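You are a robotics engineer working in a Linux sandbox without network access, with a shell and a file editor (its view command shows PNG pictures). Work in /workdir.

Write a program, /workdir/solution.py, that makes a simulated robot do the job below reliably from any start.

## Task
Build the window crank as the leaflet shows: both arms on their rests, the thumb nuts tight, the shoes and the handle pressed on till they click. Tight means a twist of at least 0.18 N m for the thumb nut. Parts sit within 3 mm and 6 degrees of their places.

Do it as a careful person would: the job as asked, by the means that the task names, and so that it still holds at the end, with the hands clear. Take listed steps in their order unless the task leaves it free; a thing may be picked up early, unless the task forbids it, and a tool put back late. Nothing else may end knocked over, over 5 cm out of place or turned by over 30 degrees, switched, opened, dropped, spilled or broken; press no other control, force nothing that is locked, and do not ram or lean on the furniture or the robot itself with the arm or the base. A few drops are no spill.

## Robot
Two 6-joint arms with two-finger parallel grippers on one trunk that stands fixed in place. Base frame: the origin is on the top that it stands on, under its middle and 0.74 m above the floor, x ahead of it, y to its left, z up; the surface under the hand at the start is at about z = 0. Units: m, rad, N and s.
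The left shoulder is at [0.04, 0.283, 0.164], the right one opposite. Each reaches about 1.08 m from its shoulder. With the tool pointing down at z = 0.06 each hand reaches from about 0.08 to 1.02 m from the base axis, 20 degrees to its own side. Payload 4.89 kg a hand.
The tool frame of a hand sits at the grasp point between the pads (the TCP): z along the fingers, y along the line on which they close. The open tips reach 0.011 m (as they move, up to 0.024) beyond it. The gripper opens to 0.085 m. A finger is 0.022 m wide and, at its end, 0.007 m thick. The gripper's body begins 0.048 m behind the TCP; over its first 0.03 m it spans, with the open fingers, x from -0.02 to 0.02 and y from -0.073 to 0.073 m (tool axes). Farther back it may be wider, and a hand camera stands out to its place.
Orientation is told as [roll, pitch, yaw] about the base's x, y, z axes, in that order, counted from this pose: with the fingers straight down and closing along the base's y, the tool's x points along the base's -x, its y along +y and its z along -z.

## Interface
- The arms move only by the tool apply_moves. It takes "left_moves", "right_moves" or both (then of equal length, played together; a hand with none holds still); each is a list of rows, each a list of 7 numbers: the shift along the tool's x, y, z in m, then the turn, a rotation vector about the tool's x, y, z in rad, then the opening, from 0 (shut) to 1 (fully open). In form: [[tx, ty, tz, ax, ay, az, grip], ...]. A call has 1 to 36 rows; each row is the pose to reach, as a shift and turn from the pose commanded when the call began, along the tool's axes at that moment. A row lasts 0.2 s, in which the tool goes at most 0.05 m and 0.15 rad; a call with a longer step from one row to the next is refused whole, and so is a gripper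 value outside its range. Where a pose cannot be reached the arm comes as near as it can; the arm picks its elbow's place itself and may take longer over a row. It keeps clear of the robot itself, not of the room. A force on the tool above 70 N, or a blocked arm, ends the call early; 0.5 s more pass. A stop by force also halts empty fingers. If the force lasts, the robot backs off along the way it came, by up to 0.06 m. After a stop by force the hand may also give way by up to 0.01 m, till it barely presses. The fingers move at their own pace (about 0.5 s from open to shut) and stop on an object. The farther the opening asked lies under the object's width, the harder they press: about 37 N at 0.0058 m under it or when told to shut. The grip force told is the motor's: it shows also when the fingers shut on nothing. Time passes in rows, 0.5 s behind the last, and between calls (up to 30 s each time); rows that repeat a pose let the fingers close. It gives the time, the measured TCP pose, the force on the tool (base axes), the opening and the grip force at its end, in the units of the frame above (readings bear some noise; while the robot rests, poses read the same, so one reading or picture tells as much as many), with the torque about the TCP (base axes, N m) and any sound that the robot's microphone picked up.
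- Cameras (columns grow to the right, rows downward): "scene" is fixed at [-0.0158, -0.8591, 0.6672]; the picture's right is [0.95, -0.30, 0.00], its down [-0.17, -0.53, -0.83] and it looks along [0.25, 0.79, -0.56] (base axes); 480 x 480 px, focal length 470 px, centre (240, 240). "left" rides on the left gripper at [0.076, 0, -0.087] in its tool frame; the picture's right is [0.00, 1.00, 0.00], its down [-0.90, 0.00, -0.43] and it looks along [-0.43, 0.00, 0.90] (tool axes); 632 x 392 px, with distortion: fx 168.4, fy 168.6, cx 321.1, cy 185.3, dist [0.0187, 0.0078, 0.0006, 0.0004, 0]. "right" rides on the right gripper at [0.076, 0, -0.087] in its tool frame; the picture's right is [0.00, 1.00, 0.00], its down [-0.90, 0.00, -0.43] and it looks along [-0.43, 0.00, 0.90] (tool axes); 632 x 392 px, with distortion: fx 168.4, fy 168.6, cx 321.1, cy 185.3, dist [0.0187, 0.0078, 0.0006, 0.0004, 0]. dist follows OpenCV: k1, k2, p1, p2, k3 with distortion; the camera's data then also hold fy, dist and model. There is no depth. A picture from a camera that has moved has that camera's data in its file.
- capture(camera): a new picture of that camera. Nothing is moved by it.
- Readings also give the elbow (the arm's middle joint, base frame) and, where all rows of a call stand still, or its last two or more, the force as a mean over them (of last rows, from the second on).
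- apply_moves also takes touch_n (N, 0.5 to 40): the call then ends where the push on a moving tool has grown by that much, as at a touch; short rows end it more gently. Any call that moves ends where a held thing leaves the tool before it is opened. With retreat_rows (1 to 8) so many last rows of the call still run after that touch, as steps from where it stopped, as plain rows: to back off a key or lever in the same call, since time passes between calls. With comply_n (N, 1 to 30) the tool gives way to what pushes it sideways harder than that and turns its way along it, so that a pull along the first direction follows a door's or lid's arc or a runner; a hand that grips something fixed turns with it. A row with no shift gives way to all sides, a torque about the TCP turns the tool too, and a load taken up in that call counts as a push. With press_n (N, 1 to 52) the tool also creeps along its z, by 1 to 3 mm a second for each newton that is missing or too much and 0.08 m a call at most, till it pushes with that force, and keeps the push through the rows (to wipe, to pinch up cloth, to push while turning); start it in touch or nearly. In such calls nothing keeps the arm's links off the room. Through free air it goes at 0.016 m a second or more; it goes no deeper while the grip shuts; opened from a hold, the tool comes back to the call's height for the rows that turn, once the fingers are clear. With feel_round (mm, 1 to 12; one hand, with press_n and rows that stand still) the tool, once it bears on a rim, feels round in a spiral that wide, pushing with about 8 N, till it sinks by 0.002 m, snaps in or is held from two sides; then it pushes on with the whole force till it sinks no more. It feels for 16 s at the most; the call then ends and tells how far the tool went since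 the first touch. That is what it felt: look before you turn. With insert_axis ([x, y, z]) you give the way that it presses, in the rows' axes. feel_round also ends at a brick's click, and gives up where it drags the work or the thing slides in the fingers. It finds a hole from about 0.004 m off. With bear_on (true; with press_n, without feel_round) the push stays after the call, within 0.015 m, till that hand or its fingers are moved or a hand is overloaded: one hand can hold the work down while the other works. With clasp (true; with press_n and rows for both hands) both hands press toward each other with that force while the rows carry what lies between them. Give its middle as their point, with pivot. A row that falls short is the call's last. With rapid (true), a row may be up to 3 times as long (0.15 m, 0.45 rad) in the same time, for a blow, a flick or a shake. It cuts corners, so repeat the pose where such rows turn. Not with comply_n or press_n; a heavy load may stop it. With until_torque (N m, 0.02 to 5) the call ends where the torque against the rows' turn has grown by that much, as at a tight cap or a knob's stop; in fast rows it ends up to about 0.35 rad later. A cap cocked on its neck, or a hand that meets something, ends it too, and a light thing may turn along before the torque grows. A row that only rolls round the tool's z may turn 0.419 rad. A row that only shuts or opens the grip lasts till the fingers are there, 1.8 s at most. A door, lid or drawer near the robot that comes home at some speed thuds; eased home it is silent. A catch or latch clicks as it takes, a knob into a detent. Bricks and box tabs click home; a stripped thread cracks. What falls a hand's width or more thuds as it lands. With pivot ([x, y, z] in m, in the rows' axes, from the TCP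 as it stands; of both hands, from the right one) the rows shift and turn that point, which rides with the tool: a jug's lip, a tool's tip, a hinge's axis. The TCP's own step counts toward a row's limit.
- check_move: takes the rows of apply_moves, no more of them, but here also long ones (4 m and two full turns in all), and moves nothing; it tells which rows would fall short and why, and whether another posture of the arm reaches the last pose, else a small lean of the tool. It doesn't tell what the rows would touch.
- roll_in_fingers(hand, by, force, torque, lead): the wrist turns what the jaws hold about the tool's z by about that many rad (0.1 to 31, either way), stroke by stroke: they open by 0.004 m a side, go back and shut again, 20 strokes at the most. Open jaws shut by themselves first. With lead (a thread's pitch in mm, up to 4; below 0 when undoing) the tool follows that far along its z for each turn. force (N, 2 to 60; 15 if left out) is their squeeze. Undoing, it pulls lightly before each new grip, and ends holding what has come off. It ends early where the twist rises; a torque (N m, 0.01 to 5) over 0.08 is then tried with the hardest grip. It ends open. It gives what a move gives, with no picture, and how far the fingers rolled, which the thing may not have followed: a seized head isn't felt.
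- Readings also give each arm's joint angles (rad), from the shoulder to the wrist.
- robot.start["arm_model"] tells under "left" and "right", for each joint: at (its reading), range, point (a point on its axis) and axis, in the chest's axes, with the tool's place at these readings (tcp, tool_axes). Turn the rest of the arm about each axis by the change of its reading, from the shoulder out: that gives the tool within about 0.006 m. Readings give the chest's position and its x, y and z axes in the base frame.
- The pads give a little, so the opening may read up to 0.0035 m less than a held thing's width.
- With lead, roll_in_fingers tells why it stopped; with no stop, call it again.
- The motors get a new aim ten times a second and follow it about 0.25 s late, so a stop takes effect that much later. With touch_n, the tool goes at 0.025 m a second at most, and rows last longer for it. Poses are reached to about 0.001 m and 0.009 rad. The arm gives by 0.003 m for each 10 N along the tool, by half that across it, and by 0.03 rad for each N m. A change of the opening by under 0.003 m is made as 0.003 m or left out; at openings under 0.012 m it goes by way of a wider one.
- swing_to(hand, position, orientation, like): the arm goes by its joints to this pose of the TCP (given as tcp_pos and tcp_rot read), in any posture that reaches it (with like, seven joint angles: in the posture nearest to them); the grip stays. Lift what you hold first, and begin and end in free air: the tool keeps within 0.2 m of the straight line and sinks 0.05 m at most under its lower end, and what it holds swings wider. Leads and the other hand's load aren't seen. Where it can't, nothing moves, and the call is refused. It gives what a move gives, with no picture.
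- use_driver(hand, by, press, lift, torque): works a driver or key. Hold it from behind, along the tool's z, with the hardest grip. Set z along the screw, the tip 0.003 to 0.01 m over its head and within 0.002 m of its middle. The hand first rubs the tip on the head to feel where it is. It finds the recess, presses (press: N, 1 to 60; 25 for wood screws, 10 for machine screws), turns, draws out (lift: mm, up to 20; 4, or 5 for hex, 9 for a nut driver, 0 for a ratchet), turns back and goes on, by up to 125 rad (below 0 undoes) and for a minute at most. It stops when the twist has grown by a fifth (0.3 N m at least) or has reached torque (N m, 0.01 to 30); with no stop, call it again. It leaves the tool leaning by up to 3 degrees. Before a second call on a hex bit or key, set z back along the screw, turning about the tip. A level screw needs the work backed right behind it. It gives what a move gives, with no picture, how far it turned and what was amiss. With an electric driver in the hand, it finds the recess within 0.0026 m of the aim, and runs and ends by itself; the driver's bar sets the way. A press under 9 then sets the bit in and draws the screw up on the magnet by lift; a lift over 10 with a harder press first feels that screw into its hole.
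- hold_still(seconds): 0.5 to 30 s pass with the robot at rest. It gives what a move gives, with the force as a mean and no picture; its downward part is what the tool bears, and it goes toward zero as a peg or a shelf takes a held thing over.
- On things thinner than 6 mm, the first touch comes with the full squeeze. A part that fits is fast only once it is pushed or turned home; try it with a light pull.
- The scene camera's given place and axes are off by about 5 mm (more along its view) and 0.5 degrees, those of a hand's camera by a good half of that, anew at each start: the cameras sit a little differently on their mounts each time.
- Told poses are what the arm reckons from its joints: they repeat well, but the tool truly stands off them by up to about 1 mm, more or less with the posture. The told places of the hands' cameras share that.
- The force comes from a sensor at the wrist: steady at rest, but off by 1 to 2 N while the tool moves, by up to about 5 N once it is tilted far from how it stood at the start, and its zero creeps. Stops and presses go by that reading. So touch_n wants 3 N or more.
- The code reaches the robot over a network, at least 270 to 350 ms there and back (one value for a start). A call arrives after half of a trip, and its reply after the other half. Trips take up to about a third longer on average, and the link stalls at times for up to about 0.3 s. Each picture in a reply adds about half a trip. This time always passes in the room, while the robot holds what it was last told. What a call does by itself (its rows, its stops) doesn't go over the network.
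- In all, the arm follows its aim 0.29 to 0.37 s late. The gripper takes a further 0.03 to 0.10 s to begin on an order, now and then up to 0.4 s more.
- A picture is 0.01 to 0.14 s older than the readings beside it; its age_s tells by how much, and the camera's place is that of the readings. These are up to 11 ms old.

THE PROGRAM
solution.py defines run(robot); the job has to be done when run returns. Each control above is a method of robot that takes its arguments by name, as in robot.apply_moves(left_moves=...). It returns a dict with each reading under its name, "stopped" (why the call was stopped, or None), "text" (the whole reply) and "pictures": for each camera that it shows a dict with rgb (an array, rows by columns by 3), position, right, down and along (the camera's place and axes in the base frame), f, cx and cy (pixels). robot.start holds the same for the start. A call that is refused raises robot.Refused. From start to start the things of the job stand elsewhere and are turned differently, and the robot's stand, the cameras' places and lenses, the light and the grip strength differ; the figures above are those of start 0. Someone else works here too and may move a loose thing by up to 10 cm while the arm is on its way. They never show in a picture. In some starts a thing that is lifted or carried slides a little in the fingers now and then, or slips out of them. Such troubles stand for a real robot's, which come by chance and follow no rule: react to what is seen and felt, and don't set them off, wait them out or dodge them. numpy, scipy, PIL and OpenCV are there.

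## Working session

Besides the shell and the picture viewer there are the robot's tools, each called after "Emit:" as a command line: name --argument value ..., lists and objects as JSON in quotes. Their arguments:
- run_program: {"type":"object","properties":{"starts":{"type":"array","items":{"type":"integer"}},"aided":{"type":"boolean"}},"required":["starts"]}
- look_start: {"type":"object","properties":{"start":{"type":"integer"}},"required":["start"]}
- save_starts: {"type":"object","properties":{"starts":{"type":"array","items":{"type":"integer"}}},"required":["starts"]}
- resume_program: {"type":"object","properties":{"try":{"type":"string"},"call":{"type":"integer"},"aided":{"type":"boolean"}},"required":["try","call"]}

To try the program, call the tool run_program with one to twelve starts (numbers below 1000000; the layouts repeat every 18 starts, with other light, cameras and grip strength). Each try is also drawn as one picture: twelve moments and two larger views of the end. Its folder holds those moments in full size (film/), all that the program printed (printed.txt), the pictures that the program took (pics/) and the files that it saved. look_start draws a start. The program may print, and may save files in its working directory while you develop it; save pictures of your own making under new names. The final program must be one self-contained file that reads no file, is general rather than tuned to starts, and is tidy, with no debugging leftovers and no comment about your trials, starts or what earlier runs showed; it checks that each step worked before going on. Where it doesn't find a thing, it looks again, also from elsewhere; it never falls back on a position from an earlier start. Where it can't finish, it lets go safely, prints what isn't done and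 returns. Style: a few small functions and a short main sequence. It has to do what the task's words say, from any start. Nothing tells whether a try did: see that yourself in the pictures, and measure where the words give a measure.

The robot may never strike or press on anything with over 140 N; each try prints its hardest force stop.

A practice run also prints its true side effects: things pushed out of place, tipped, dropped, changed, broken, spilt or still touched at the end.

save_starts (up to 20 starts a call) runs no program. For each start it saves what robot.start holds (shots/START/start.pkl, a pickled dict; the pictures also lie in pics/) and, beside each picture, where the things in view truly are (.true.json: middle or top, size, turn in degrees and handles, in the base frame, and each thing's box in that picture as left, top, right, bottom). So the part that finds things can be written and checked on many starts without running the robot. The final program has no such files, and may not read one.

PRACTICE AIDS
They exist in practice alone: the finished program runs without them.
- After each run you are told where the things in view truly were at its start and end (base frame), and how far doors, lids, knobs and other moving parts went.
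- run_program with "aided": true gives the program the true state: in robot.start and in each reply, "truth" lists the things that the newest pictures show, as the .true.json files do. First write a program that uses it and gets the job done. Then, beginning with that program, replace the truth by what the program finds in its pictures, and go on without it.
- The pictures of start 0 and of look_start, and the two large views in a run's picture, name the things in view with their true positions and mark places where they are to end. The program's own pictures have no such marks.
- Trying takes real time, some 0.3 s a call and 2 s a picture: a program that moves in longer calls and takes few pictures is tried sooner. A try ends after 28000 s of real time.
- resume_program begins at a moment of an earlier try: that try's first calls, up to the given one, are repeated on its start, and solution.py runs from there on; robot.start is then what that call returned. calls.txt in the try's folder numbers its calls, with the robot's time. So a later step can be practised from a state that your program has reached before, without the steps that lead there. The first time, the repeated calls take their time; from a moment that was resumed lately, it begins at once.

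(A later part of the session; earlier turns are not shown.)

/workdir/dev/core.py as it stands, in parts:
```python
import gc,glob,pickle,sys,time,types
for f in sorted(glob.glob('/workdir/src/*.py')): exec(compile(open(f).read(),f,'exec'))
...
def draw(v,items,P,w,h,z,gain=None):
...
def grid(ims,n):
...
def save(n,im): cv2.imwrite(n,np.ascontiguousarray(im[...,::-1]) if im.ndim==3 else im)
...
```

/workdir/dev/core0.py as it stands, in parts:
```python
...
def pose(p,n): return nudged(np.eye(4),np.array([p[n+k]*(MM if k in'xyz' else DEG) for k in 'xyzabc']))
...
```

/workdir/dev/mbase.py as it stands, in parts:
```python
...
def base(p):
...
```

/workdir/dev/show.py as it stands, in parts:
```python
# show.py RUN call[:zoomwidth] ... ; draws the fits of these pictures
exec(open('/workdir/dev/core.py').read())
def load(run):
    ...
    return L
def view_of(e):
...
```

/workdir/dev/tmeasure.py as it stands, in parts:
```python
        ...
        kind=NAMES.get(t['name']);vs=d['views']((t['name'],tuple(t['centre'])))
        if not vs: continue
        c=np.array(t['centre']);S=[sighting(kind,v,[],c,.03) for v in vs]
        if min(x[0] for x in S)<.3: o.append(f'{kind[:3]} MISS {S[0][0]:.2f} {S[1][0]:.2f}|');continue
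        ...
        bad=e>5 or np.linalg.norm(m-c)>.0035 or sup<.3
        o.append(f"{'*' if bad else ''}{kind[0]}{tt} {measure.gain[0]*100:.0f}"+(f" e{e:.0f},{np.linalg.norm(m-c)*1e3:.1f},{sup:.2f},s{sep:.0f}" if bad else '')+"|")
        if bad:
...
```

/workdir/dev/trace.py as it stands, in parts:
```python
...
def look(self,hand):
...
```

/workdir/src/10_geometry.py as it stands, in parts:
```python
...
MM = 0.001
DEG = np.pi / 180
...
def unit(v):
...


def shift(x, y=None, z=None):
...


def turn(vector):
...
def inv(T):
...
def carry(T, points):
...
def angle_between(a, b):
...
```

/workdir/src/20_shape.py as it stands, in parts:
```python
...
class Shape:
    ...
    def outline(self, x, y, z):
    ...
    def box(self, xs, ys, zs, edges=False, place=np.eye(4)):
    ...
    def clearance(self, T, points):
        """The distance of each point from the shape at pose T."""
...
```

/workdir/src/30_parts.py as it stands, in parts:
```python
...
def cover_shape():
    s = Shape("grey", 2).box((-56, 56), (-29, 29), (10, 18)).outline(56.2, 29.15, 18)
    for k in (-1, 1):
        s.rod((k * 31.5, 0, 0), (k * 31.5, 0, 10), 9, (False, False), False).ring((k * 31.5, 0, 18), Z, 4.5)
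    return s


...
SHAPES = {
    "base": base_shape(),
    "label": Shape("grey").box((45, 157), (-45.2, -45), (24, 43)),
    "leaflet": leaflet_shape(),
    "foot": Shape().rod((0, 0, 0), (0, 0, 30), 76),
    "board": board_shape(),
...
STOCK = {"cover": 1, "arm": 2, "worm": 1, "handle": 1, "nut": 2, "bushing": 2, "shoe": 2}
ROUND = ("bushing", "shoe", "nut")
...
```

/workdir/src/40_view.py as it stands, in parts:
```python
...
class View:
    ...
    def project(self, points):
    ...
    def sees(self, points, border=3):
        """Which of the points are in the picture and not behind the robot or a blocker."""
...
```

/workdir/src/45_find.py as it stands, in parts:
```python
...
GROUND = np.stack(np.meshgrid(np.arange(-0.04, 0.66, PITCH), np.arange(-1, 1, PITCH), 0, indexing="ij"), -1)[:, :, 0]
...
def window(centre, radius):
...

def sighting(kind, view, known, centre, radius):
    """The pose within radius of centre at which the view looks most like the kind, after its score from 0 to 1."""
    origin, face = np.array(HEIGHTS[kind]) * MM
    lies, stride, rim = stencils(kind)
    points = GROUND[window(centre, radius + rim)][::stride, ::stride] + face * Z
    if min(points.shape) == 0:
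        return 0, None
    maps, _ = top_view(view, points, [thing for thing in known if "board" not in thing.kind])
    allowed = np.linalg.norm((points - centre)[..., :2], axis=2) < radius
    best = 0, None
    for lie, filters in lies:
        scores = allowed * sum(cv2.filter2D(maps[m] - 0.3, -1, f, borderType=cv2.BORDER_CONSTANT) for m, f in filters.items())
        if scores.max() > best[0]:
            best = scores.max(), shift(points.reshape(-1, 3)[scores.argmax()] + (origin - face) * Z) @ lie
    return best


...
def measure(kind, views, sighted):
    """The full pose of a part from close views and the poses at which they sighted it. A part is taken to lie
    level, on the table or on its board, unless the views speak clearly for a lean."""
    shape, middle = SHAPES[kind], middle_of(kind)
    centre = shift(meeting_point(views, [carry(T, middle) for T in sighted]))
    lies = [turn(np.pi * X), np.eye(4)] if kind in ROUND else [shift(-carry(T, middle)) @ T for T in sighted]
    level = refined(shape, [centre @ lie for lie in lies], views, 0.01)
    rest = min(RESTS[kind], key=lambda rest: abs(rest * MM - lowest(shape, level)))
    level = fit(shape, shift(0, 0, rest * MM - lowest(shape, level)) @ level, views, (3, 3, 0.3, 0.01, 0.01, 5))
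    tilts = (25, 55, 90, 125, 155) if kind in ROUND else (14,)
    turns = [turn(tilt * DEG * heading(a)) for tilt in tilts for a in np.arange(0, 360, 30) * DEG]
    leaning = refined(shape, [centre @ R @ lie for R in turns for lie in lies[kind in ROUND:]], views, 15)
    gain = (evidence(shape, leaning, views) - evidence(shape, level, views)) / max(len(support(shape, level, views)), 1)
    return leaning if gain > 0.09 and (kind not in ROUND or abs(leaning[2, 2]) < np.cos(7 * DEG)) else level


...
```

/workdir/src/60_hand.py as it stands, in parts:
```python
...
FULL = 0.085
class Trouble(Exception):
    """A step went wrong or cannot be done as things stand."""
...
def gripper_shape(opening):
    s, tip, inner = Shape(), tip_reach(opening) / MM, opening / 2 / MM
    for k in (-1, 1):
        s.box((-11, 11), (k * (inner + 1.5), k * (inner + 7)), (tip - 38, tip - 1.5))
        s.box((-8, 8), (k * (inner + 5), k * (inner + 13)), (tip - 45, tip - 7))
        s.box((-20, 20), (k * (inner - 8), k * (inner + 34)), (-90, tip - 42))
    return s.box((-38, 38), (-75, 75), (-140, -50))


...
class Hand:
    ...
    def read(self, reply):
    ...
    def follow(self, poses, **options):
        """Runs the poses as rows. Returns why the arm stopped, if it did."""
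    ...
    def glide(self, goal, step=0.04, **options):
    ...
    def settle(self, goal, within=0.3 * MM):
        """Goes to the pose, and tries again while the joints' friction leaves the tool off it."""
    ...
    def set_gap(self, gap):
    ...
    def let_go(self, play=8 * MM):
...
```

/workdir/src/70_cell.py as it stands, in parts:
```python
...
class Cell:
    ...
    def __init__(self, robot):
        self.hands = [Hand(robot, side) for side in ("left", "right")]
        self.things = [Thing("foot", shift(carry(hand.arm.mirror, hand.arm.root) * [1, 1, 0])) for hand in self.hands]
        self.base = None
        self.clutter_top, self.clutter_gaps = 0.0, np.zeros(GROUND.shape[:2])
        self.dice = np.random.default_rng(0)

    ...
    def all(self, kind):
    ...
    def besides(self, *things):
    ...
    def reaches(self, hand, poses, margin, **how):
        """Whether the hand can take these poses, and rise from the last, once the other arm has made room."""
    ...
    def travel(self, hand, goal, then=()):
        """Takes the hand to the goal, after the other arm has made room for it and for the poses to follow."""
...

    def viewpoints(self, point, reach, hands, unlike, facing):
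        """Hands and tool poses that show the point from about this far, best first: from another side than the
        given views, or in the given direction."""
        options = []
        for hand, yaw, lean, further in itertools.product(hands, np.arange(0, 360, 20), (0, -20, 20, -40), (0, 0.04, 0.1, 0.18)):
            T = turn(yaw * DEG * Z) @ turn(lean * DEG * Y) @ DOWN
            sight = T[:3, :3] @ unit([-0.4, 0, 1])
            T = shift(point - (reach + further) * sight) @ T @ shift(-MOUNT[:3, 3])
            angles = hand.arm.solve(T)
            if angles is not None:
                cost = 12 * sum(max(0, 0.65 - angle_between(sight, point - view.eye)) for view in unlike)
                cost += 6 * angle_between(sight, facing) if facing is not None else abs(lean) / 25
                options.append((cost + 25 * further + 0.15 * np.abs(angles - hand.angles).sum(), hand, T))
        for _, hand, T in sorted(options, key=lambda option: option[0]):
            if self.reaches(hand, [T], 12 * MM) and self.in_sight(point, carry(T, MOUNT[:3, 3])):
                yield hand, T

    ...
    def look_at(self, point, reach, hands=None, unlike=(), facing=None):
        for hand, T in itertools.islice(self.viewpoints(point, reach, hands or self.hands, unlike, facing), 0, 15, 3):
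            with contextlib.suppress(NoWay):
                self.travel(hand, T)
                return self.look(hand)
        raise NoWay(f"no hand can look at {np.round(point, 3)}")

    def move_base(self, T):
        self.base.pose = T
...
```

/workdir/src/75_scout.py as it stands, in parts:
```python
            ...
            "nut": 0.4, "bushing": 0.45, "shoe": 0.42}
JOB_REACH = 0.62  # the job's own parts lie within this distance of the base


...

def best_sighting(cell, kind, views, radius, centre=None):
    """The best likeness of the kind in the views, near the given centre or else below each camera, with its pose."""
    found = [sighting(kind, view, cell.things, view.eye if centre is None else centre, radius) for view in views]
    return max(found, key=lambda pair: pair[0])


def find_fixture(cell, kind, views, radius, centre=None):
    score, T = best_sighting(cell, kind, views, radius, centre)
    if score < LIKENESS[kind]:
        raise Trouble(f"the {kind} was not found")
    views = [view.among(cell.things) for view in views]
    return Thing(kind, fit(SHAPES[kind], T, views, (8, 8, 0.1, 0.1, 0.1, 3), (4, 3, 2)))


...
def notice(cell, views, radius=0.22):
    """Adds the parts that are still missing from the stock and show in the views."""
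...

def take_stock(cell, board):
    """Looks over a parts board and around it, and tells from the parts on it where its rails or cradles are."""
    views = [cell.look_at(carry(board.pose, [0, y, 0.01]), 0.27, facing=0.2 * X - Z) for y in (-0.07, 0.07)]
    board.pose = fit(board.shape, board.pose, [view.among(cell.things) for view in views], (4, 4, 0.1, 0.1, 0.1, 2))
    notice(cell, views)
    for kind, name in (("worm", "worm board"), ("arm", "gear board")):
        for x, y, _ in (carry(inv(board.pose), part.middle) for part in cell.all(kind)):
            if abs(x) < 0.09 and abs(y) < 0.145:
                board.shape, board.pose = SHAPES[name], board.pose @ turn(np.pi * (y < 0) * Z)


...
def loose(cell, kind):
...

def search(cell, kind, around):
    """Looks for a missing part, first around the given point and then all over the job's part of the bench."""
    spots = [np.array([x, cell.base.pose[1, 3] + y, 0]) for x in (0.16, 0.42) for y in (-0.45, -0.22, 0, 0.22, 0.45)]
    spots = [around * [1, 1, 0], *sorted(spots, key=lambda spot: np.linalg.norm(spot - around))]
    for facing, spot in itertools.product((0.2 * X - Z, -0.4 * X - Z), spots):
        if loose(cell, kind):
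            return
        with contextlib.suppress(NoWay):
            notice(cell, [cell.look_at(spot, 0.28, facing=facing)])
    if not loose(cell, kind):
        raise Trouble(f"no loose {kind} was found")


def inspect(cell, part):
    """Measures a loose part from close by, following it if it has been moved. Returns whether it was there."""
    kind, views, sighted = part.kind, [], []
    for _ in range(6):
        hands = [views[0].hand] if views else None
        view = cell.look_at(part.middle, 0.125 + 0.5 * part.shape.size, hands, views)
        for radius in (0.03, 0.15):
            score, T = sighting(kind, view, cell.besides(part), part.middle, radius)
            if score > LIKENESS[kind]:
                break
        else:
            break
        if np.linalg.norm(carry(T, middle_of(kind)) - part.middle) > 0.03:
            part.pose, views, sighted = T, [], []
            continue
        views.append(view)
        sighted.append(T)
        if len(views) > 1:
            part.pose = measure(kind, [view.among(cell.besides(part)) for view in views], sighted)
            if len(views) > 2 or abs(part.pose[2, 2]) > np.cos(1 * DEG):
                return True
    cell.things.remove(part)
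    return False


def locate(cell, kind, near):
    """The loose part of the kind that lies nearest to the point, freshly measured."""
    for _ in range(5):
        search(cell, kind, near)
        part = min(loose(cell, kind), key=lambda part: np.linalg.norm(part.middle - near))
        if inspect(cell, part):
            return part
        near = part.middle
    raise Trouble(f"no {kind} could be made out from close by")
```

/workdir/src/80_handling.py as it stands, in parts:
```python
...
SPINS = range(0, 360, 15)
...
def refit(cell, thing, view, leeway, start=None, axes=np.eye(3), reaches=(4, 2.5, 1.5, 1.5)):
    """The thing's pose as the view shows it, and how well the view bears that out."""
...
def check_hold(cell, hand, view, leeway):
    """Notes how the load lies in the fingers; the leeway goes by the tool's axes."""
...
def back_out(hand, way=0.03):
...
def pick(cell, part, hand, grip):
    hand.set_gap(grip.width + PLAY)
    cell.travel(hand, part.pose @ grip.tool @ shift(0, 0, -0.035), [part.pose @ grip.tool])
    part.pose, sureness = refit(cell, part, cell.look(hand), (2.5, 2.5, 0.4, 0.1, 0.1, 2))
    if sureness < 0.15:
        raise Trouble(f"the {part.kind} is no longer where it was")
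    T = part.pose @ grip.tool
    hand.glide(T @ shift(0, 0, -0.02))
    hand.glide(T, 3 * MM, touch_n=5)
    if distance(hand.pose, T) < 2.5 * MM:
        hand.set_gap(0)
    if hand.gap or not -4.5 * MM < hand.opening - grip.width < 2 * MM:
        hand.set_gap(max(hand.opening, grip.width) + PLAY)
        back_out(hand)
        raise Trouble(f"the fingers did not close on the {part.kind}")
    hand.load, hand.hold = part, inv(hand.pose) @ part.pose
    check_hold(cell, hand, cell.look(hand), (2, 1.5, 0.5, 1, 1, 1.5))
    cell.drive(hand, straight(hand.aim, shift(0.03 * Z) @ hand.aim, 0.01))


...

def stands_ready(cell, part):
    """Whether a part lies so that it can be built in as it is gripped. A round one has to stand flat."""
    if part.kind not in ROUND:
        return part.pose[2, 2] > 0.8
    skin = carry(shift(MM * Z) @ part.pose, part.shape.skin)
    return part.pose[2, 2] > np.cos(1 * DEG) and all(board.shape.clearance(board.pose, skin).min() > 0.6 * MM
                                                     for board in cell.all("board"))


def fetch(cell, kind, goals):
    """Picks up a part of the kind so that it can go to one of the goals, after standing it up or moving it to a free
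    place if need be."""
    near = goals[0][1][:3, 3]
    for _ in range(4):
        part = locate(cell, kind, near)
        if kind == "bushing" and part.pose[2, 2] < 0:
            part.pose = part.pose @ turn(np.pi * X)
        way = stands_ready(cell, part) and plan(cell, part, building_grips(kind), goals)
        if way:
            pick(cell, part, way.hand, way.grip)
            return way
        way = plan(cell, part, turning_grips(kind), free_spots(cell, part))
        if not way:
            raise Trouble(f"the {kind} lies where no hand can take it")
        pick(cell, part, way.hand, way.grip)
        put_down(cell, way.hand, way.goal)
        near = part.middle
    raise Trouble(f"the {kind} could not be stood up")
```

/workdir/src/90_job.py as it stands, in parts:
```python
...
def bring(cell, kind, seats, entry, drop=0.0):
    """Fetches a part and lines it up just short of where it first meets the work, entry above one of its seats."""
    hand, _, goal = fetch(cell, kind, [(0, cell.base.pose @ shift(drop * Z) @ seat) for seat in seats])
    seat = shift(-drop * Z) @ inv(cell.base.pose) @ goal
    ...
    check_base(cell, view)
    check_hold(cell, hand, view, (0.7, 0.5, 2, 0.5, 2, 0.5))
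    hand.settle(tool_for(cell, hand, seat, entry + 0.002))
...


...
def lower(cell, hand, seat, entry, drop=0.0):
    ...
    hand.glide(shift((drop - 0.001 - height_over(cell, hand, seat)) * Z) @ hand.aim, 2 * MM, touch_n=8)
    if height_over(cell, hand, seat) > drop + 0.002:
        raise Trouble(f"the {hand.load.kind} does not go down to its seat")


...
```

View /tmp/a.png

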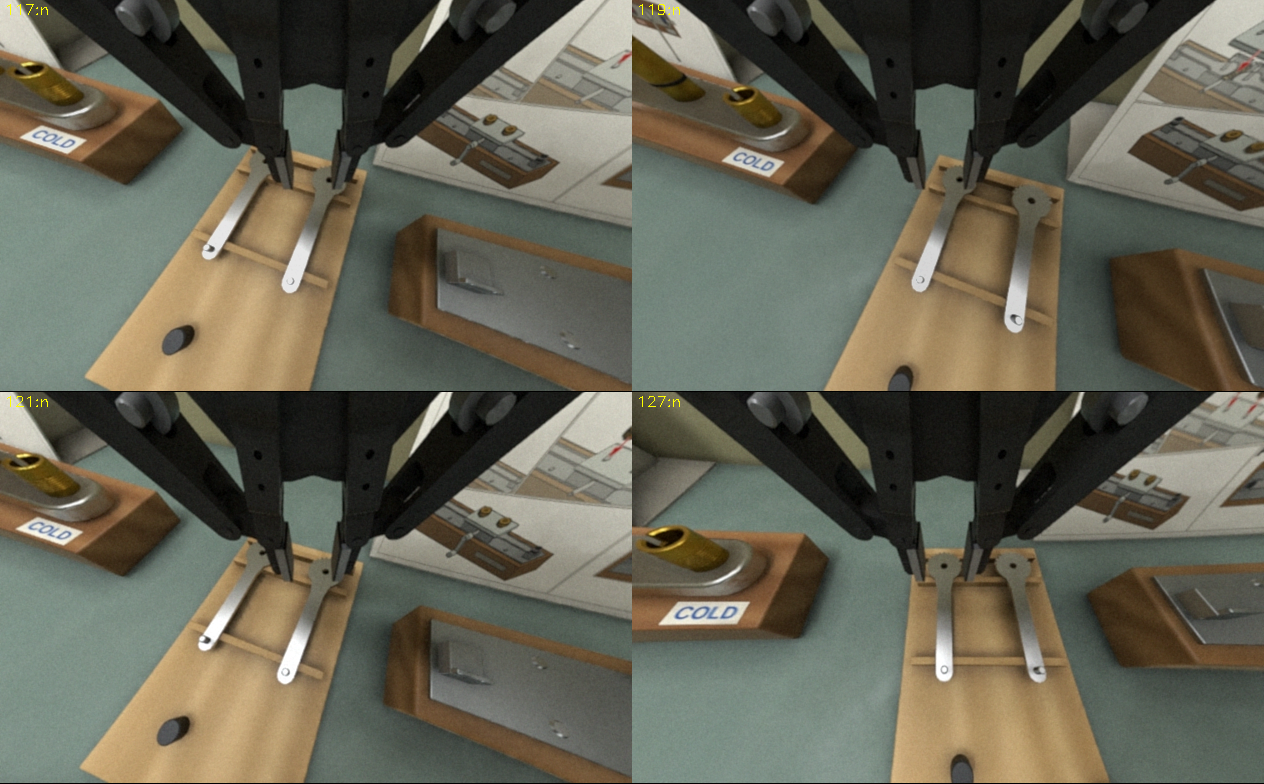

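```bash
cd /workdir; cat > dev/ed.py <<'E'
def sub(f,a,b,n=None):
    f='/workdir/'+f if '/' in f else __import__('glob').glob(f'/workdir/src/{f}*')[0]
    s=open(f).read();assert a in s,(f,a);assert n or s.count(a)==1,('many',f,a);open(f,'w').write(s.replace(a,b))
def cut(f,a,b,new):
    f='/workdir/'+f if '/' in f else __import__('glob').glob(f'/workdir/src/{f}*')[0]
    s=open(f).read();i=s.index(a);j=s.index(b,i+1) if b else len(s);open(f,'w').write(s[:i]+new+s[j:])
E
python3 - <<'E'
exec(open('dev/ed.py').read())
sub('70','def viewpoints(self, point, reach, hands, unlike, facing):','def viewpoints(self, point, reach, hands, unlike, facing):')
sub('70','''            sight = T[:3, :3] @ unit([-0.4, 0, 1])
''','''            sight = T[:3, :3] @ unit([-np.interp(reach, (0.15, 0.2), (0.4, 0.15)), 0, 1])
''')
sub('70','''            if self.reaches(hand, [T], 12 * MM) and''','''            if self.reaches(hand, [T], 12 * MM, gaps=[FULL]) and''')
sub('70','''                self.travel(hand, T)
                return self.look(hand)
''','''                self.travel(hand, T)
                if hand.gap < FULL:
                    hand.set_gap(FULL)
                return self.look(hand)
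''')
sub('45','def sighting(kind, view, known, centre, radius):','def sighting(kind, view, known, centre, radius, open_ground):')
sub('45','''    points = GROUND[window(centre, radius + rim)][::stride, ::stride] + face * Z
''','''    points, allowed = (grid[window(centre, radius + rim)][::stride, ::stride] for grid in (GROUND, open_ground))
    points = points + face * Z
''')
sub('45','    allowed = np.linalg.norm((points - centre)[..., :2], axis=2) < radius','    allowed = allowed & (np.linalg.norm((points - centre)[..., :2], axis=2) < radius)')
sub('70','np.zeros(GROUND.shape[:2])\n','np.ones(GROUND.shape[:2])\n')
cut('75','def best_sighting','def find_fixture','''def best_sighting(cell, kind, views, radius, centre=None, but=None):
    """The best likeness of the kind in the views, near the given centre or else below each camera, with its pose."""
    found = [sighting(kind, view, cell.besides(but), view.eye if centre is None else centre, radius, cell.clutter_gaps > 0.01)
             for view in views]
    return max(found, key=lambda pair: pair[0])


''')
sub('75','sighting(kind, view, cell.besides(part), part.middle, radius)','best_sighting(cell, kind, [view], radius, part.middle, part)')
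sub('75','0.125 + 0.5 * part.shape.size','0.125 + min(part.shape.size, 0.07)')
cut('75','def search','def inspect','''def search(cell, around, found, tries=99):
    """Looks for missing parts until found() holds, first around the given point, then all over the job's place."""
    spots = [np.array([x, cell.base.pose[1, 3] + y, 0]) for x in (0.16, 0.42) for y in (-0.45, -0.22, 0, 0.22, 0.45)]
    spots = [around * [1, 1, 0], *sorted(spots, key=lambda spot: np.linalg.norm(spot - around))]
    for facing, spot in itertools.islice(itertools.product((-Z, -0.5 * X - Z), spots), tries):
        if not found():
            with contextlib.suppress(NoWay):
                notice(cell, [cell.look_at(spot, 0.28, facing=facing)])
    return found()


''')
sub('75','''        search(cell, kind, near)
''','''        if not search(cell, near, lambda: loose(cell, kind)):
            raise Trouble(f"no loose {kind} was found")
''')
sub('75','''        take_stock(cell, board)
''','''        take_stock(cell, board)
    for kind, count in STOCK.items():
        near = np.mean([part.middle for part in cell.all(kind)] or [cell.base.middle], axis=0)
        search(cell, near, lambda: len(cell.all(kind)) == count, tries=4)
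''')
sub('75','facing=0.2 * X - Z) for y','facing=0.1 * X - Z) for y')
sub('75','JOB_REACH = 0.62  # the job\'s own parts lie within this distance of the base\n','')
E
./mk /workdir/runs/009_start2/ck3.pkl
```

```text
RESUME='/workdir/runs/009_start2/ck3.pkl'
STOP=99
```

Emit:
resume_program --try "009_start2" --call 115

```text
start 2: the program ran to its end; ended at 445 s after 78 calls; force stops 0; side effects: crank cover is still touched; picture: runs/010_start2/film.png
truly, at the start (base frame, m): crank operator base middle [0.36, -0.048, 0.056], turned -89.0 degrees; bushing middle [0.265, 0.358, 0.015], turned 108.0 degrees; gear arm middle [0.373, 0.32, 0.028], turned 180.0 degrees; bushing middle [0.189, 0.38, 0.006], turned 99.0 degrees; gear arm middle [0.373, 0.23, 0.028], turned 180.0 degrees; worm shaft middle [0.405, -0.285, 0.025], turned -90.0 degrees; gear cover middle [0.343, -0.44, 0.014], turned 11.0 degrees; slide shoe middle [0.23, 0.306, 0.016], turned -2.0 degrees; thumb nut middle [0.462, -0.232, 0.009], turned -142.0 degrees; slide shoe middle [0.215, 0.193, 0.016], turned 22.0 degrees; thumb nut middle [0.4, -0.345, 0.018], turned 29.0 degrees; crank handle middle [0.219, -0.336, 0.019], turned -21.0 degrees; leaflet middle [0.59, -0.03, 0.133], turned -90.0 degrees; gear parts board middle [0.33, 0.275, 0.011], turned -90.0 degrees; worm parts board middle [0.33, -0.335, 0.013], turned -90.0 degrees
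truly, at the end (base frame, m): crank operator base middle [0.36, -0.048, 0.056], turned -89.0 degrees; gear arm middle [0.362, -0.136, 0.085], turned -89.0 degrees; gear arm middle [0.358, 0.039, 0.085], turned 91.0 degrees; worm shaft middle [0.344, -0.048, 0.08], turned -89.0 degrees; gear cover middle [0.361, -0.048, 0.11], turned 91.0 degrees; slide shoe middle [0.23, 0.306, 0.016], turned -2.0 degrees; thumb nut middle [0.462, -0.232, 0.009], turned -142.0 degrees; thumb nut middle [0.4, -0.345, 0.018], turned 29.0 degrees; crank handle middle [0.219, -0.335, 0.019], turned -21.0 degrees; leaflet middle [0.59, -0.03, 0.133], turned -90.0 degrees; worm parts board middle [0.33, -0.335, 0.013], turned -90.0 degrees; gear parts board middle [0.33, 0.275, 0.011], turned -90.0 degrees
== step 3 at call 115
an arm
 #120 inspect arm True [430.3 230.1  21.5] tilt0 2s
  plan arm 0s left cost0.3 lean0/0 goal[359.1 -16.2  76.9] tilt0
  #124 refit arm d[ 0.3  0.6 -0.4] r[-0.  -0.  -0.5] s0.85
  #128 refit arm held d[0.  0.7 0.2] r[ 0.  -1.1 -0.1] s0.85
  #129 picked o17.6
  #131 refit base d[ 0.6 -0.4 -0.5] r[-0.   0.  -0.1] s0.88
  #131 refit arm held d[ 0.8 -0.4  0.7] r[-0. -0. -0.] s0.84
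== step 4 at call 141
an arm
 #146 inspect arm True [430.5 320.8  20.2] tilt0 2s
  plan arm 0s left cost0.3 lean0/0 goal[361.3 -79.6  76.5] tilt0
  #149 refit arm d[-0.   0.  -0.3] r[-0. -0.  0.] s0.86
  #153 refit arm held d[-0.   1.1  0.1] r[ 0.  -0.4 -0.1] s0.88
  #154 picked o17.3
  #156 refit base d[-0.7  1.5 -0.5] r[ 0. -0.  0.] s0.88
  #156 refit arm held d[-0.5 -0.9  0. ] r[-0.1 -0.4  0.2] s0.81
== step 5 at call 166
the cover
 #174 inspect cover True [ 344.  -437.7   -1. ] tilt9 4s
  plan cover 0s right cost0.3 lean9/0 goal[359.8 -46.6  80. ] tilt0
  #179 refit cover d[-0.3 -0.2  1.9] r[-0.   0.   0.4] s0.69
  #183 refit cover held d[ 0.7  0.8 -1. ] r[ 0.5  0.9 -0.3] s0.64
  #184 picked o58.9
  #186 refit base d[ 0.3 -0.9  0.5] r[-0.   0.  -0.1] s0.67
  #186 refit cover held d[0.5 0.4 0.8] r[-0.   0.1 -0. ] s0.44
  #193 apply r {'touch_n': 8} p[361.7 -47.9 126.6] f[ 0.3  0.4 -0.3] o58.3 right joints allow a turn about the tool's z of: [4.014, -1.92] | stopped in row 10 (right hand): the force on the tool changed by as much as was asked; the commanded pose now lies on the row's line, as far along as the tool got
Traceback (most recent call last):
  File "solution.py", line 1464, in run
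    if k>=k0 and k<STOP: checkpoint(cell,k);print(name);step(cell)
                                                        ~~~~^^^^^^
  File "solution.py", line 1399, in <lambda>
    ("the cover", lambda cell: set_in(cell, "cover", [shift(0, 0, 0.081) @ turn(a * Z) for a in (0, np.pi)], 0.0317)),
                               ~~~~~~^^^^^^^^^^^^^^^^^^^^^^^^^^^^^^^^^^^^^^^^^^^^^^^^^^^^^^^^^^^^^^^^^^^^^^^^^^^^^^^
  File "solution.py", line 1377, in set_in
    lower(cell, hand, seat, entry, drop)
    ~~~~~^^^^^^^^^^^^^^^^^^^^^^^^^^^^^^^
  File "solution.py", line 1359, in lower
    raise Trouble(f"the {hand.load.kind} does not go down to its seat")
<run_path>.Trouble: the cover does not go down to its seat

cpu 9 calls 193
```

```bash
cd /workdir; ./py dev/show.py 010 172:250 174:250 179:300 183 186 156
```

```text
pictures 19 entries 18
```

View /tmp/a.png

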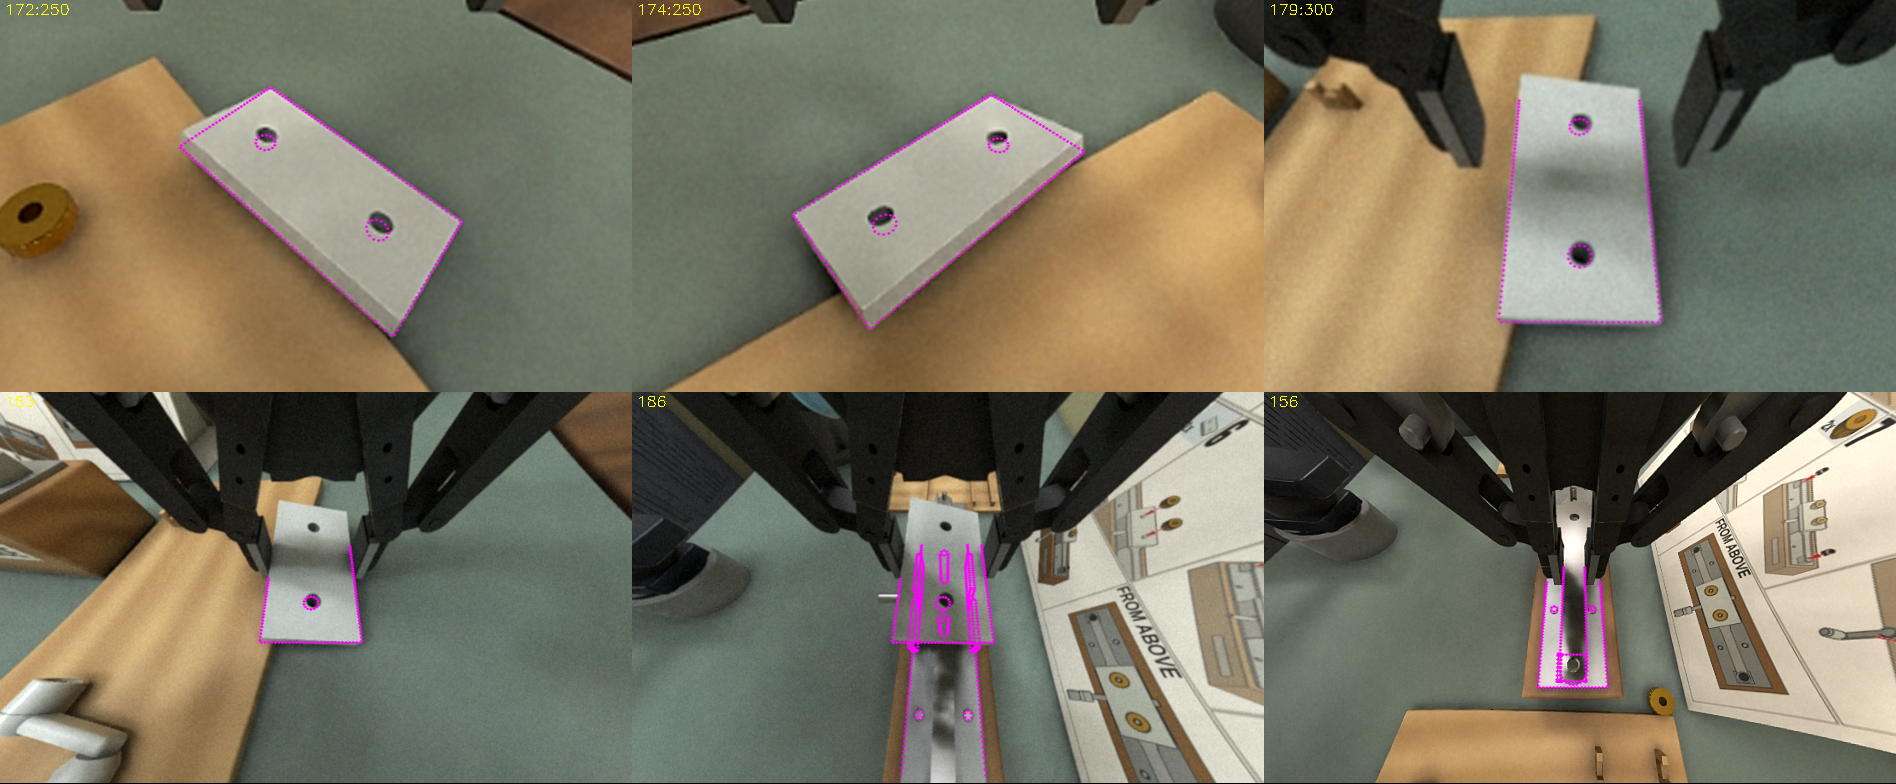

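```bash
cd /workdir; python3 - <<'E'
exec(open('dev/ed.py').read())
sub('30','.box((-56, 56), (-29, 29), (10, 18)).outline(56.2, 29.15, 18)','.box((-56.1, 56.1), (-29.1, 29.1), (10, 18), edges=True)')
sub('60','    return s.box((-38, 38), (-75, 75), (-140, -50))','    return s.box((-20, 20), (-75, 75), (-140, -50)).box((-38, 38), (-75, 75), (-140, -70))')
sub('45','if kind in ROUND else (14,)','if kind in ROUND else (10, 22)')
cut('80','def stands_ready','def fetch','''def stands_ready(cell, part):
    """Whether a part lies flat and right side up, so that it can be built in as it is gripped."""
    skin = carry(shift(MM * Z) @ part.pose, part.shape.skin)
    leans_on_board = any(board.shape.clearance(board.pose, skin).min() < 0.6 * MM for board in cell.all("board"))
    return part.pose[2, 2] > np.cos(1 * DEG) and not (leans_on_board and part.kind in ROUND)


''')
sub('80','(2, 1.5, 0.5, 1, 1, 1.5))','(2, 1.5, 0.5, 0.7, 0.7, 1.5))')
sub('90','(0.7, 0.5, 2, 0.5, 2, 0.5))','(0.7, 0.5, 1.5, *((0.3, 0.5, 0.3) if kind in ROUND else (1, 3, 1))))')
sub('90','> drop + 0.002:','> drop + 0.0035:')
sub('dev/tmeasure.py',"sighting(kind,v,[],c,.03)","sighting(kind,v,[],c,.03,np.ones(GROUND.shape[:2],bool))")
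sub('dev/tmeasure.py',"if not vs: continue","if len(vs)<2 or (os.environ.get('K') and kind not in os.environ['K']): continue")
sub('dev/tmeasure.py',"{measure.gain[0]*100:.0f}","{tilt:.0f} {sup:.2f}")
sub('dev/core.py','import gc,','import os,gc,')
E
K=cover ./py dev/tmeasure.py 18 19 20 21 22 23 25 26 27 28 29 30 31 32 33 34 35 | tr '\n' ' '
cat > /tmp/t.py <<'E'
__name__='x';exec(open('/workdir/dev/show.py').read())
L=load('010');vs=[view_of(L[c]) for c in (172,174)];c=np.array([.343,-.44,.014])
S=[sighting('cover',v,[],c,.03,np.ones(GROUND.shape[:2],bool)) for v in vs];T=measure('cover',vs,[s[1] for s in S]);print(angle_between(T[:3,2],Z)/DEG)
ims=[draw(v,[(SHAPES['cover'],T)],c,250,155,632/250) for v in vs]
for c in(183,156):
    v=view_of(L[c]);P=np.stack(np.meshgrid(np.arange(632),np.arange(392)),-1).reshape(-1,2);R=carry(v.camera,np.c_[(P-[321,185])/168.4,np.ones(len(P))]*.3)
    m=v.sees(R);px=np.round(v.project(R)).astype(int).clip(0,[631,391]);im=np.clip(v.picture['rgb']*1.5,0,255).astype(np.uint8);im[px[~m,1],px[~m,0],0]=150;ims.append(im[::-1,::-1])
save('/tmp/a.png',grid([cv2.resize(i,(632,392)) for i in ims],2))
E
./py /tmp/t.py;  ./py dev/tplan.py 0 2 13 14 16 17; ./mk /workdir/runs/010_start2/ck5.pkl
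```

```text
18 c17 16 0.89| 2 19 c0 0 0.79| 2 20 c19 18 0.83| 2 21 c0 0 0.73| 2 22 c0 0 0.79| 2 23 c0 0 0.72| 2 25 c0 0 0.77| 2 26 c0 0 0.76| 2 27 c0 0 0.77| 2 28 c0 0 0.81| 2 29 c0 0 0.90| 2 30 c0 0 0.81| 2 31 c4 4 0.75| 2 32 c8 8 0.71| 2 33 c0 0 0.81| 2 34 c19 18 0.74| 2 35 c8 8 0.79| 2 pictures 19 entries 18
18.528130964008994
0 wR0.3 b[r90:30/30:30]R0.8 b[l33:18/15:0]L0.8 aL0.3 aL0.3 c[r17:17/0:0]R0.3 nR0.7 n[l0:15/15:0]R0.7 s[r0:0/0:0]R0.7 sR1.0
2 wR0.3 bR0.8 bR1.4 aL0.3 aL0.3 c[r18:18/0:0]R0.3 n[l0:0/0:0]R0.7 nR0.7 sL0.7 s[r0:0/0:0]L0.7
13 wR0.3 bR0.8 bL0.8 aR0.3 aL0.3 c[r4:4/0:0]R0.3 nR0.7 n[r0:0/0:0]R0.7 sR1.0 s[r88:13/45:30]R0.7
14 wR0.3 bL0.8 b[r29:17/15:30]L0.8 aL0.3 aL0.3 c[r8:8/0:0]R0.3 nR0.7 n[r51:23/30:0]R0.7 s[l87:27/30:30]L0.7 s[r0:0/0:0]L0.7
16 wR0.3 bR0.8 b[r35:11/15:30]L0.8 aL0.3 aL0.3 c[r18:32/15:15]R0.3 nR0.7 nR0.7 s[l0:0/0:0]R0.7 s[r0:0/0:0]R0.7
17 wR0.3 bR0.8 bR0.8 aL0.3 aL0.3 c[r8:8/0:0]R0.3 nR0.7 nR0.7 sR1.1 sR0.7
RESUME='/workdir/runs/010_start2/ck5.pkl'
STOP=99
```

View /tmp/a.png

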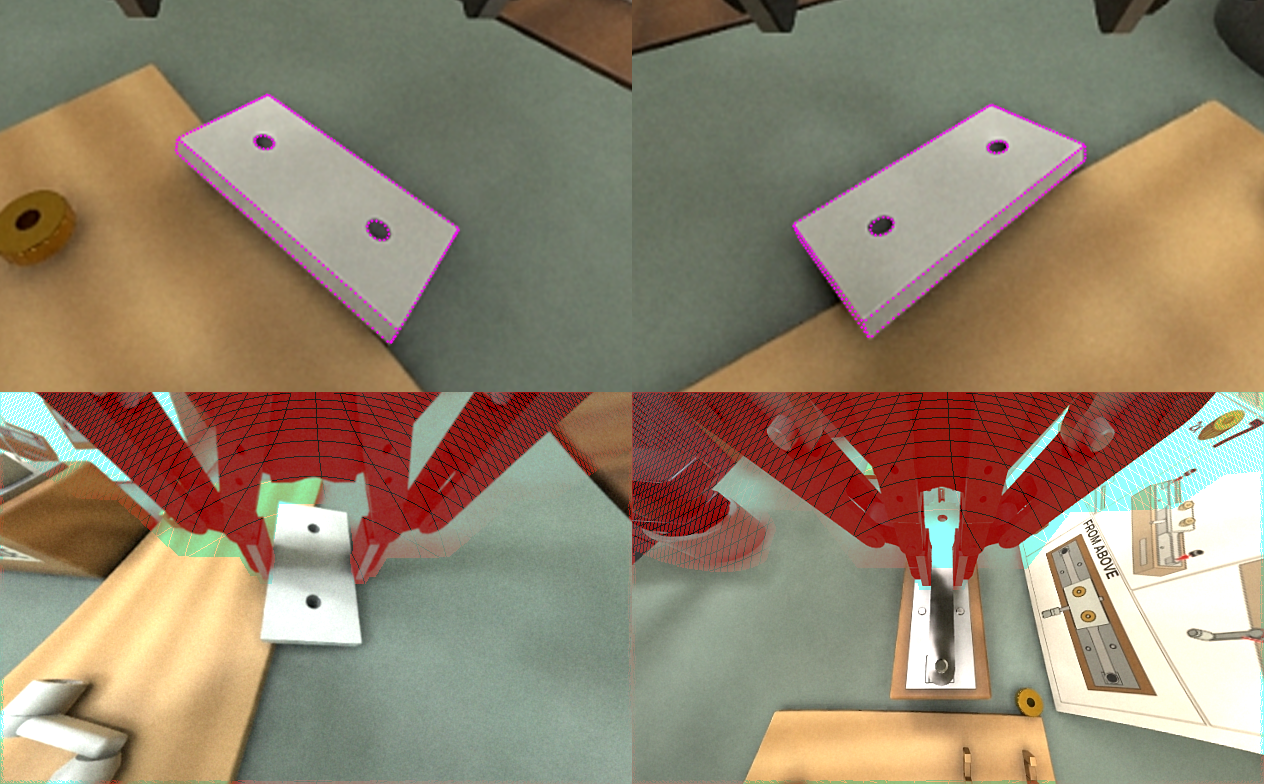

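```bash
cd /workdir; python3 - <<'E'
exec(open('dev/ed.py').read())
sub('60','(k * (inner - 8), k * (inner + 34))','(k * (0.72 * inner + 2), k * (inner + 34))')
E
./mk /workdir/runs/010_start2/ck5.pkl; tail -n 2 runs/010_start2/calls.txt
```

```text
RESUME='/workdir/runs/010_start2/ck5.pkl'
STOP=99
192 442.2 s apply_moves
193 445.1 s apply_moves
```

Emit:
resume_program --try "010_start2" --call 166

```text
start 2: the program ran to its end; ended at 695 s after 75 calls; force stops 0; side effects: none; picture: runs/011_start2/film.png
truly, at the start (base frame, m): crank operator base middle [0.36, -0.048, 0.056], turned -89.0 degrees; bushing middle [0.265, 0.358, 0.015], turned 108.0 degrees; gear arm middle [0.373, 0.32, 0.028], turned 180.0 degrees; bushing middle [0.189, 0.38, 0.006], turned 99.0 degrees; gear arm middle [0.373, 0.23, 0.028], turned 180.0 degrees; worm shaft middle [0.405, -0.285, 0.025], turned -90.0 degrees; gear cover middle [0.343, -0.44, 0.014], turned 11.0 degrees; slide shoe middle [0.23, 0.306, 0.016], turned -2.0 degrees; thumb nut middle [0.462, -0.232, 0.009], turned -142.0 degrees; slide shoe middle [0.215, 0.193, 0.016], turned 22.0 degrees; thumb nut middle [0.4, -0.345, 0.018], turned 29.0 degrees; crank handle middle [0.219, -0.336, 0.019], turned -21.0 degrees; leaflet middle [0.59, -0.03, 0.133], turned -90.0 degrees; gear parts board middle [0.33, 0.275, 0.011], turned -90.0 degrees; worm parts board middle [0.33, -0.335, 0.013], turned -90.0 degrees
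truly, at the end (base frame, m): crank operator base middle [0.36, -0.048, 0.056], turned -89.0 degrees; gear arm middle [0.362, -0.136, 0.085], turned -89.0 degrees; gear arm middle [0.358, 0.039, 0.085], turned 92.0 degrees; worm shaft middle [0.345, -0.048, 0.08], turned -89.0 degrees; gear cover middle [0.361, -0.048, 0.092], turned 91.0 degrees; slide shoe middle [0.23, 0.306, 0.016], turned -2.0 degrees; thumb nut middle [0.462, -0.232, 0.009], turned -142.0 degrees; slide shoe middle [0.215, 0.193, 0.016], turned 22.0 degrees; thumb nut middle [0.359, -0.017, 0.109], turned 99.0 degrees; crank handle middle [0.219, -0.335, 0.019], turned -21.0 degrees; leaflet middle [0.59, -0.03, 0.133], turned -90.0 degrees; gear parts board middle [0.33, 0.275, 0.011], turned -90.0 degrees; worm parts board middle [0.33, -0.335, 0.013], turned -90.0 degrees
== step 5 at call 166
the cover
 #174 inspect cover True [ 343.3 -436.4    3.6] tilt18 5s
  plan cover 0s right cost0.4 lean18/0 goal[ 370.  -526.6    0.5] tilt0
  #179 refit cover d[ 0.4 -0.2  0.9] r[ 0.  -0.1  0.4] s0.80
  #183 refit cover held d[-0.1  0.1 -0.2] r[-0.4 -0.2 -0.1] s0.79
  #184 picked o58.0
 #193 inspect cover True [ 369.4 -526.4   -1. ] tilt0 2s
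  plan cover 0s right cost0.3 lean0/0 goal[359.8 -46.6  80. ] tilt0
  #196 refit cover d[ 0.1 -0.1  0.3] r[-0. -0. -0.] s0.81
  #200 refit cover held d[-0.5  0.1  0.1] r[-0.  -0.  -0.1] s0.80
  #201 picked o58.0
  #203 refit base d[ 0.4 -1.2  0.5] r[-0.   0.  -0.1] s0.67
  #203 refit cover held d[ 0.3 -0.2  0.3] r[ 0.  -0.3 -0. ] s0.70
== step 6 at call 213
a nut
 #218 inspect nut True [ 400.1 -345.    20.6] tilt0 2s
  plan nut 0s right cost0.7 lean0/0 goal[359.4 -16.2 109.8] tilt0
  #221 refit nut d[-0.1  0.1  0. ] r[0. 0. 0.] s0.59
  #225 refit nut held d[-0.9  0.5  0.9] r[-0.4  1.1  0. ] s0.60
  #226 picked o25.2
  #228 refit base d[0.5 0.1 0.6] r[-0.  -0.   0.1] s0.51
  #228 refit nut held d[-0.1 -0.2  0.7] r[ 0. -0. -0.] s0.61
  #234 apply r {'touch_n': 4} p[358.8 -17.4 138.9] f[-0.5  0.  -0.2] o25.2 right joints allow a turn about the tool's z of: [2.967, -3.142] | stopped in row 15 (right hand): the force on the tool changed by as much as was asked; the commanded pose now lies on the row's line, as far along as the tool got
  #236 roll_ r {'hand': 'right', 'by': 31, 'force': 20, 'torque': 0.25, 'lead': 1.25} p[358.7 -17.2 134.6] f[-1.1  0.4 -0.5] o38.3 fingers rolled: 18.326 | strokes: 7
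0.0032762697382561767
  #237 roll_ r {'hand': 'right', 'by': 31, 'force': 20, 'torque': 0.25, 'lead': 1.25} p[359.  -17.3 130.7] f[-1.1  0.6 -0.6] o38.3 fingers rolled: 15.708 | strokes: 6
-0.0006237302617438101
  #238 roll_ r {'hand': 'right', 'by': 31, 'force': 20, 'torque': 0.25, 'lead': 1.25} p[358.7 -16.8 130. ] f[-1.3  0.2 -1.3] o38.3 fingers rolled: 3.91 | strokes: 4 | stopped: the twist at the wrist rose to the torque asked for
-0.0013237302617438162
== step 7 at call 241
cpu 11 calls 241
```

```bash
cd /workdir; cat > src/90_job.py <<'E'
# ---------------------------------------------------------------- building

STUDS = (-31.5 * MM, 31.5 * MM)


def check_base(cell, view):
    skew = view.hand.skew
    T, sureness = refit(cell, cell.base, view, (1.5, 1.5, 0.3, 0.03, 0.03, 0.3), cell.base.pose @ skew)
    if sureness < 0.2:
        raise Trouble("the base is no longer where it was")
    cell.move_base(T @ inv(skew))


def check_seat(cell, part, view, leeway):
    """Notes how a built-in part really sits. Returns how well the view bears that out."""
    base = cell.base.pose @ view.hand.skew
    T, sureness = refit(cell, part, view, leeway, base @ part.seat, base[:3, :3])
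    part.seat = inv(base) @ T
    cell.move_base(cell.base.pose)
    return sureness


def tool_for(cell, hand, seat, back=0.0, way=-Z):
    """The tool pose that holds the load so far short of its seat."""
    return cell.base.pose @ hand.skew @ shift(-back * way) @ seat @ inv(hand.hold)


def bring(cell, kind, seats, entry, drop=0.0):
    """Fetches a part and holds it a little short of where it first meets the work, entry above one of its seats."""
    hand, _, goal = fetch(cell, kind, [(0, cell.base.pose @ shift(drop * Z) @ seat) for seat in seats])
    seat = shift(-drop * Z) @ inv(cell.base.pose) @ goal
    cell.travel(hand, tool_for(cell, hand, seat, entry + 0.008), [tool_for(cell, hand, seat, drop)])
    view = cell.look(hand)
    check_base(cell, view)
    check_hold(cell, hand, view, (0.7, 0.5, 1.5, *((0.3, 0.5, 0.3) if kind in ROUND else (1, 3, 1))))
    return hand, seat, view


def height_over(cell, hand, seat):
    return hand.pose[2, 3] - tool_for(cell, hand, seat)[2, 3]


def enter(cell, hand, seat, entry, depth=0.004):
    """Starts the load on its stud or pin, and feels for the hole if it stands on the rim."""
    hand.settle(tool_for(cell, hand, seat, entry + 0.002))
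    hand.glide(tool_for(cell, hand, seat, entry - depth), 1 * MM, touch_n=5)
    if height_over(cell, hand, seat) > entry - 0.002:
        hand.follow([hand.aim] * 2, press_n=8, feel_round=4)


def leave(cell, hand, seat):
    part = hand.load
    hand.let_go()
    part.seat = seat
    cell.move_base(cell.base.pose)
    back_out(hand, 0.045)
    return part


def spun(seat):
    return [seat @ turn(spin * DEG * Z) for spin in SPINS]


def set_in(cell, kind, seats, entry, drop=0.0):
    hand, seat, _ = bring(cell, kind, seats, entry, drop)
    enter(cell, hand, seat, entry)
    hand.glide(shift((drop - 0.001 - height_over(cell, hand, seat)) * Z) @ hand.aim, 2 * MM, touch_n=8)
    if height_over(cell, hand, seat) > drop + 0.0035:
        raise Trouble(f"the {kind} does not go down to its seat")
    leave(cell, hand, seat)
    cell.look(hand)


def screw_nut(cell, x):
    hand, seat, _ = bring(cell, "nut", spun(shift(x, 0, 0.1115)), 0.0126)
    enter(cell, hand, seat, 0.0126, 0.006)
    for _ in range(6):
        hand.read(hand.robot.roll_in_fingers(hand=hand.side, by=31, force=20, torque=0.25, lead=1.5))
        hand.aim = hand.pose
        print(height_over(cell, hand, seat))
        if "twist" in hand.reply["text"]:
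            break
    leave(cell, hand, seat)
    cell.look(hand)


def press_shoe(cell, x):
    arm = min(cell.all("arm"), key=lambda arm: abs(arm.seat[0, 3] - x))
    pin = shift(0.1265, 0, 0.0115)
    hand, seat, view = bring(cell, "shoe", spun(arm.seat @ pin), 0.01)
    check_seat(cell, arm, view, (0.4, 0.4, 0.3, 0.05, 0.05, 1.5))
    seat[:3, 3] = (arm.seat @ pin)[:3, 3]
    hand.settle(tool_for(cell, hand, seat, 0.012))
    for h in np.arange(11, -6, -1.5):
        hand.follow([tool_for(cell, hand, seat, h * MM)] * 3)
        print(f"{h} {height_over(cell, hand, seat)*1e3:.1f}", hand.force, hand.reply["text"].split("\n")[-1][:80])
        if hand.force[2] > 35: break
    leave(cell, hand, seat)
    cell.look(hand)


STEPS = [
    ("the worm", lambda cell: set_in(cell, "worm", [shift(0, 0, 0.08)], 0.016)),
    *(("a bushing", lambda cell, x=x: set_in(cell, "bushing", spun(shift(x, 0, 0.0715)), 0.0472, 0.012)) for x in STUDS),
    *(("an arm", lambda cell, x=x: set_in(cell, "arm", [shift(x, 0, 0.0777) @ turn(np.pi * (x < 0) * Z)], 0.035)) for x in STUDS),
    ("the cover", lambda cell: set_in(cell, "cover", [shift(0, 0, 0.082) @ turn(a * Z) for a in (0, np.pi)], 0.0307)),
    *(("a nut", lambda cell, x=x: screw_nut(cell, x)) for x in STUDS),
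    *(("a shoe", lambda cell, x=x: press_shoe(cell, x)) for x in STUDS),
]
E
./mk /workdir/runs/011_start2/ck7.pkl
```

```text
RESUME='/workdir/runs/011_start2/ck7.pkl'
STOP=99
```

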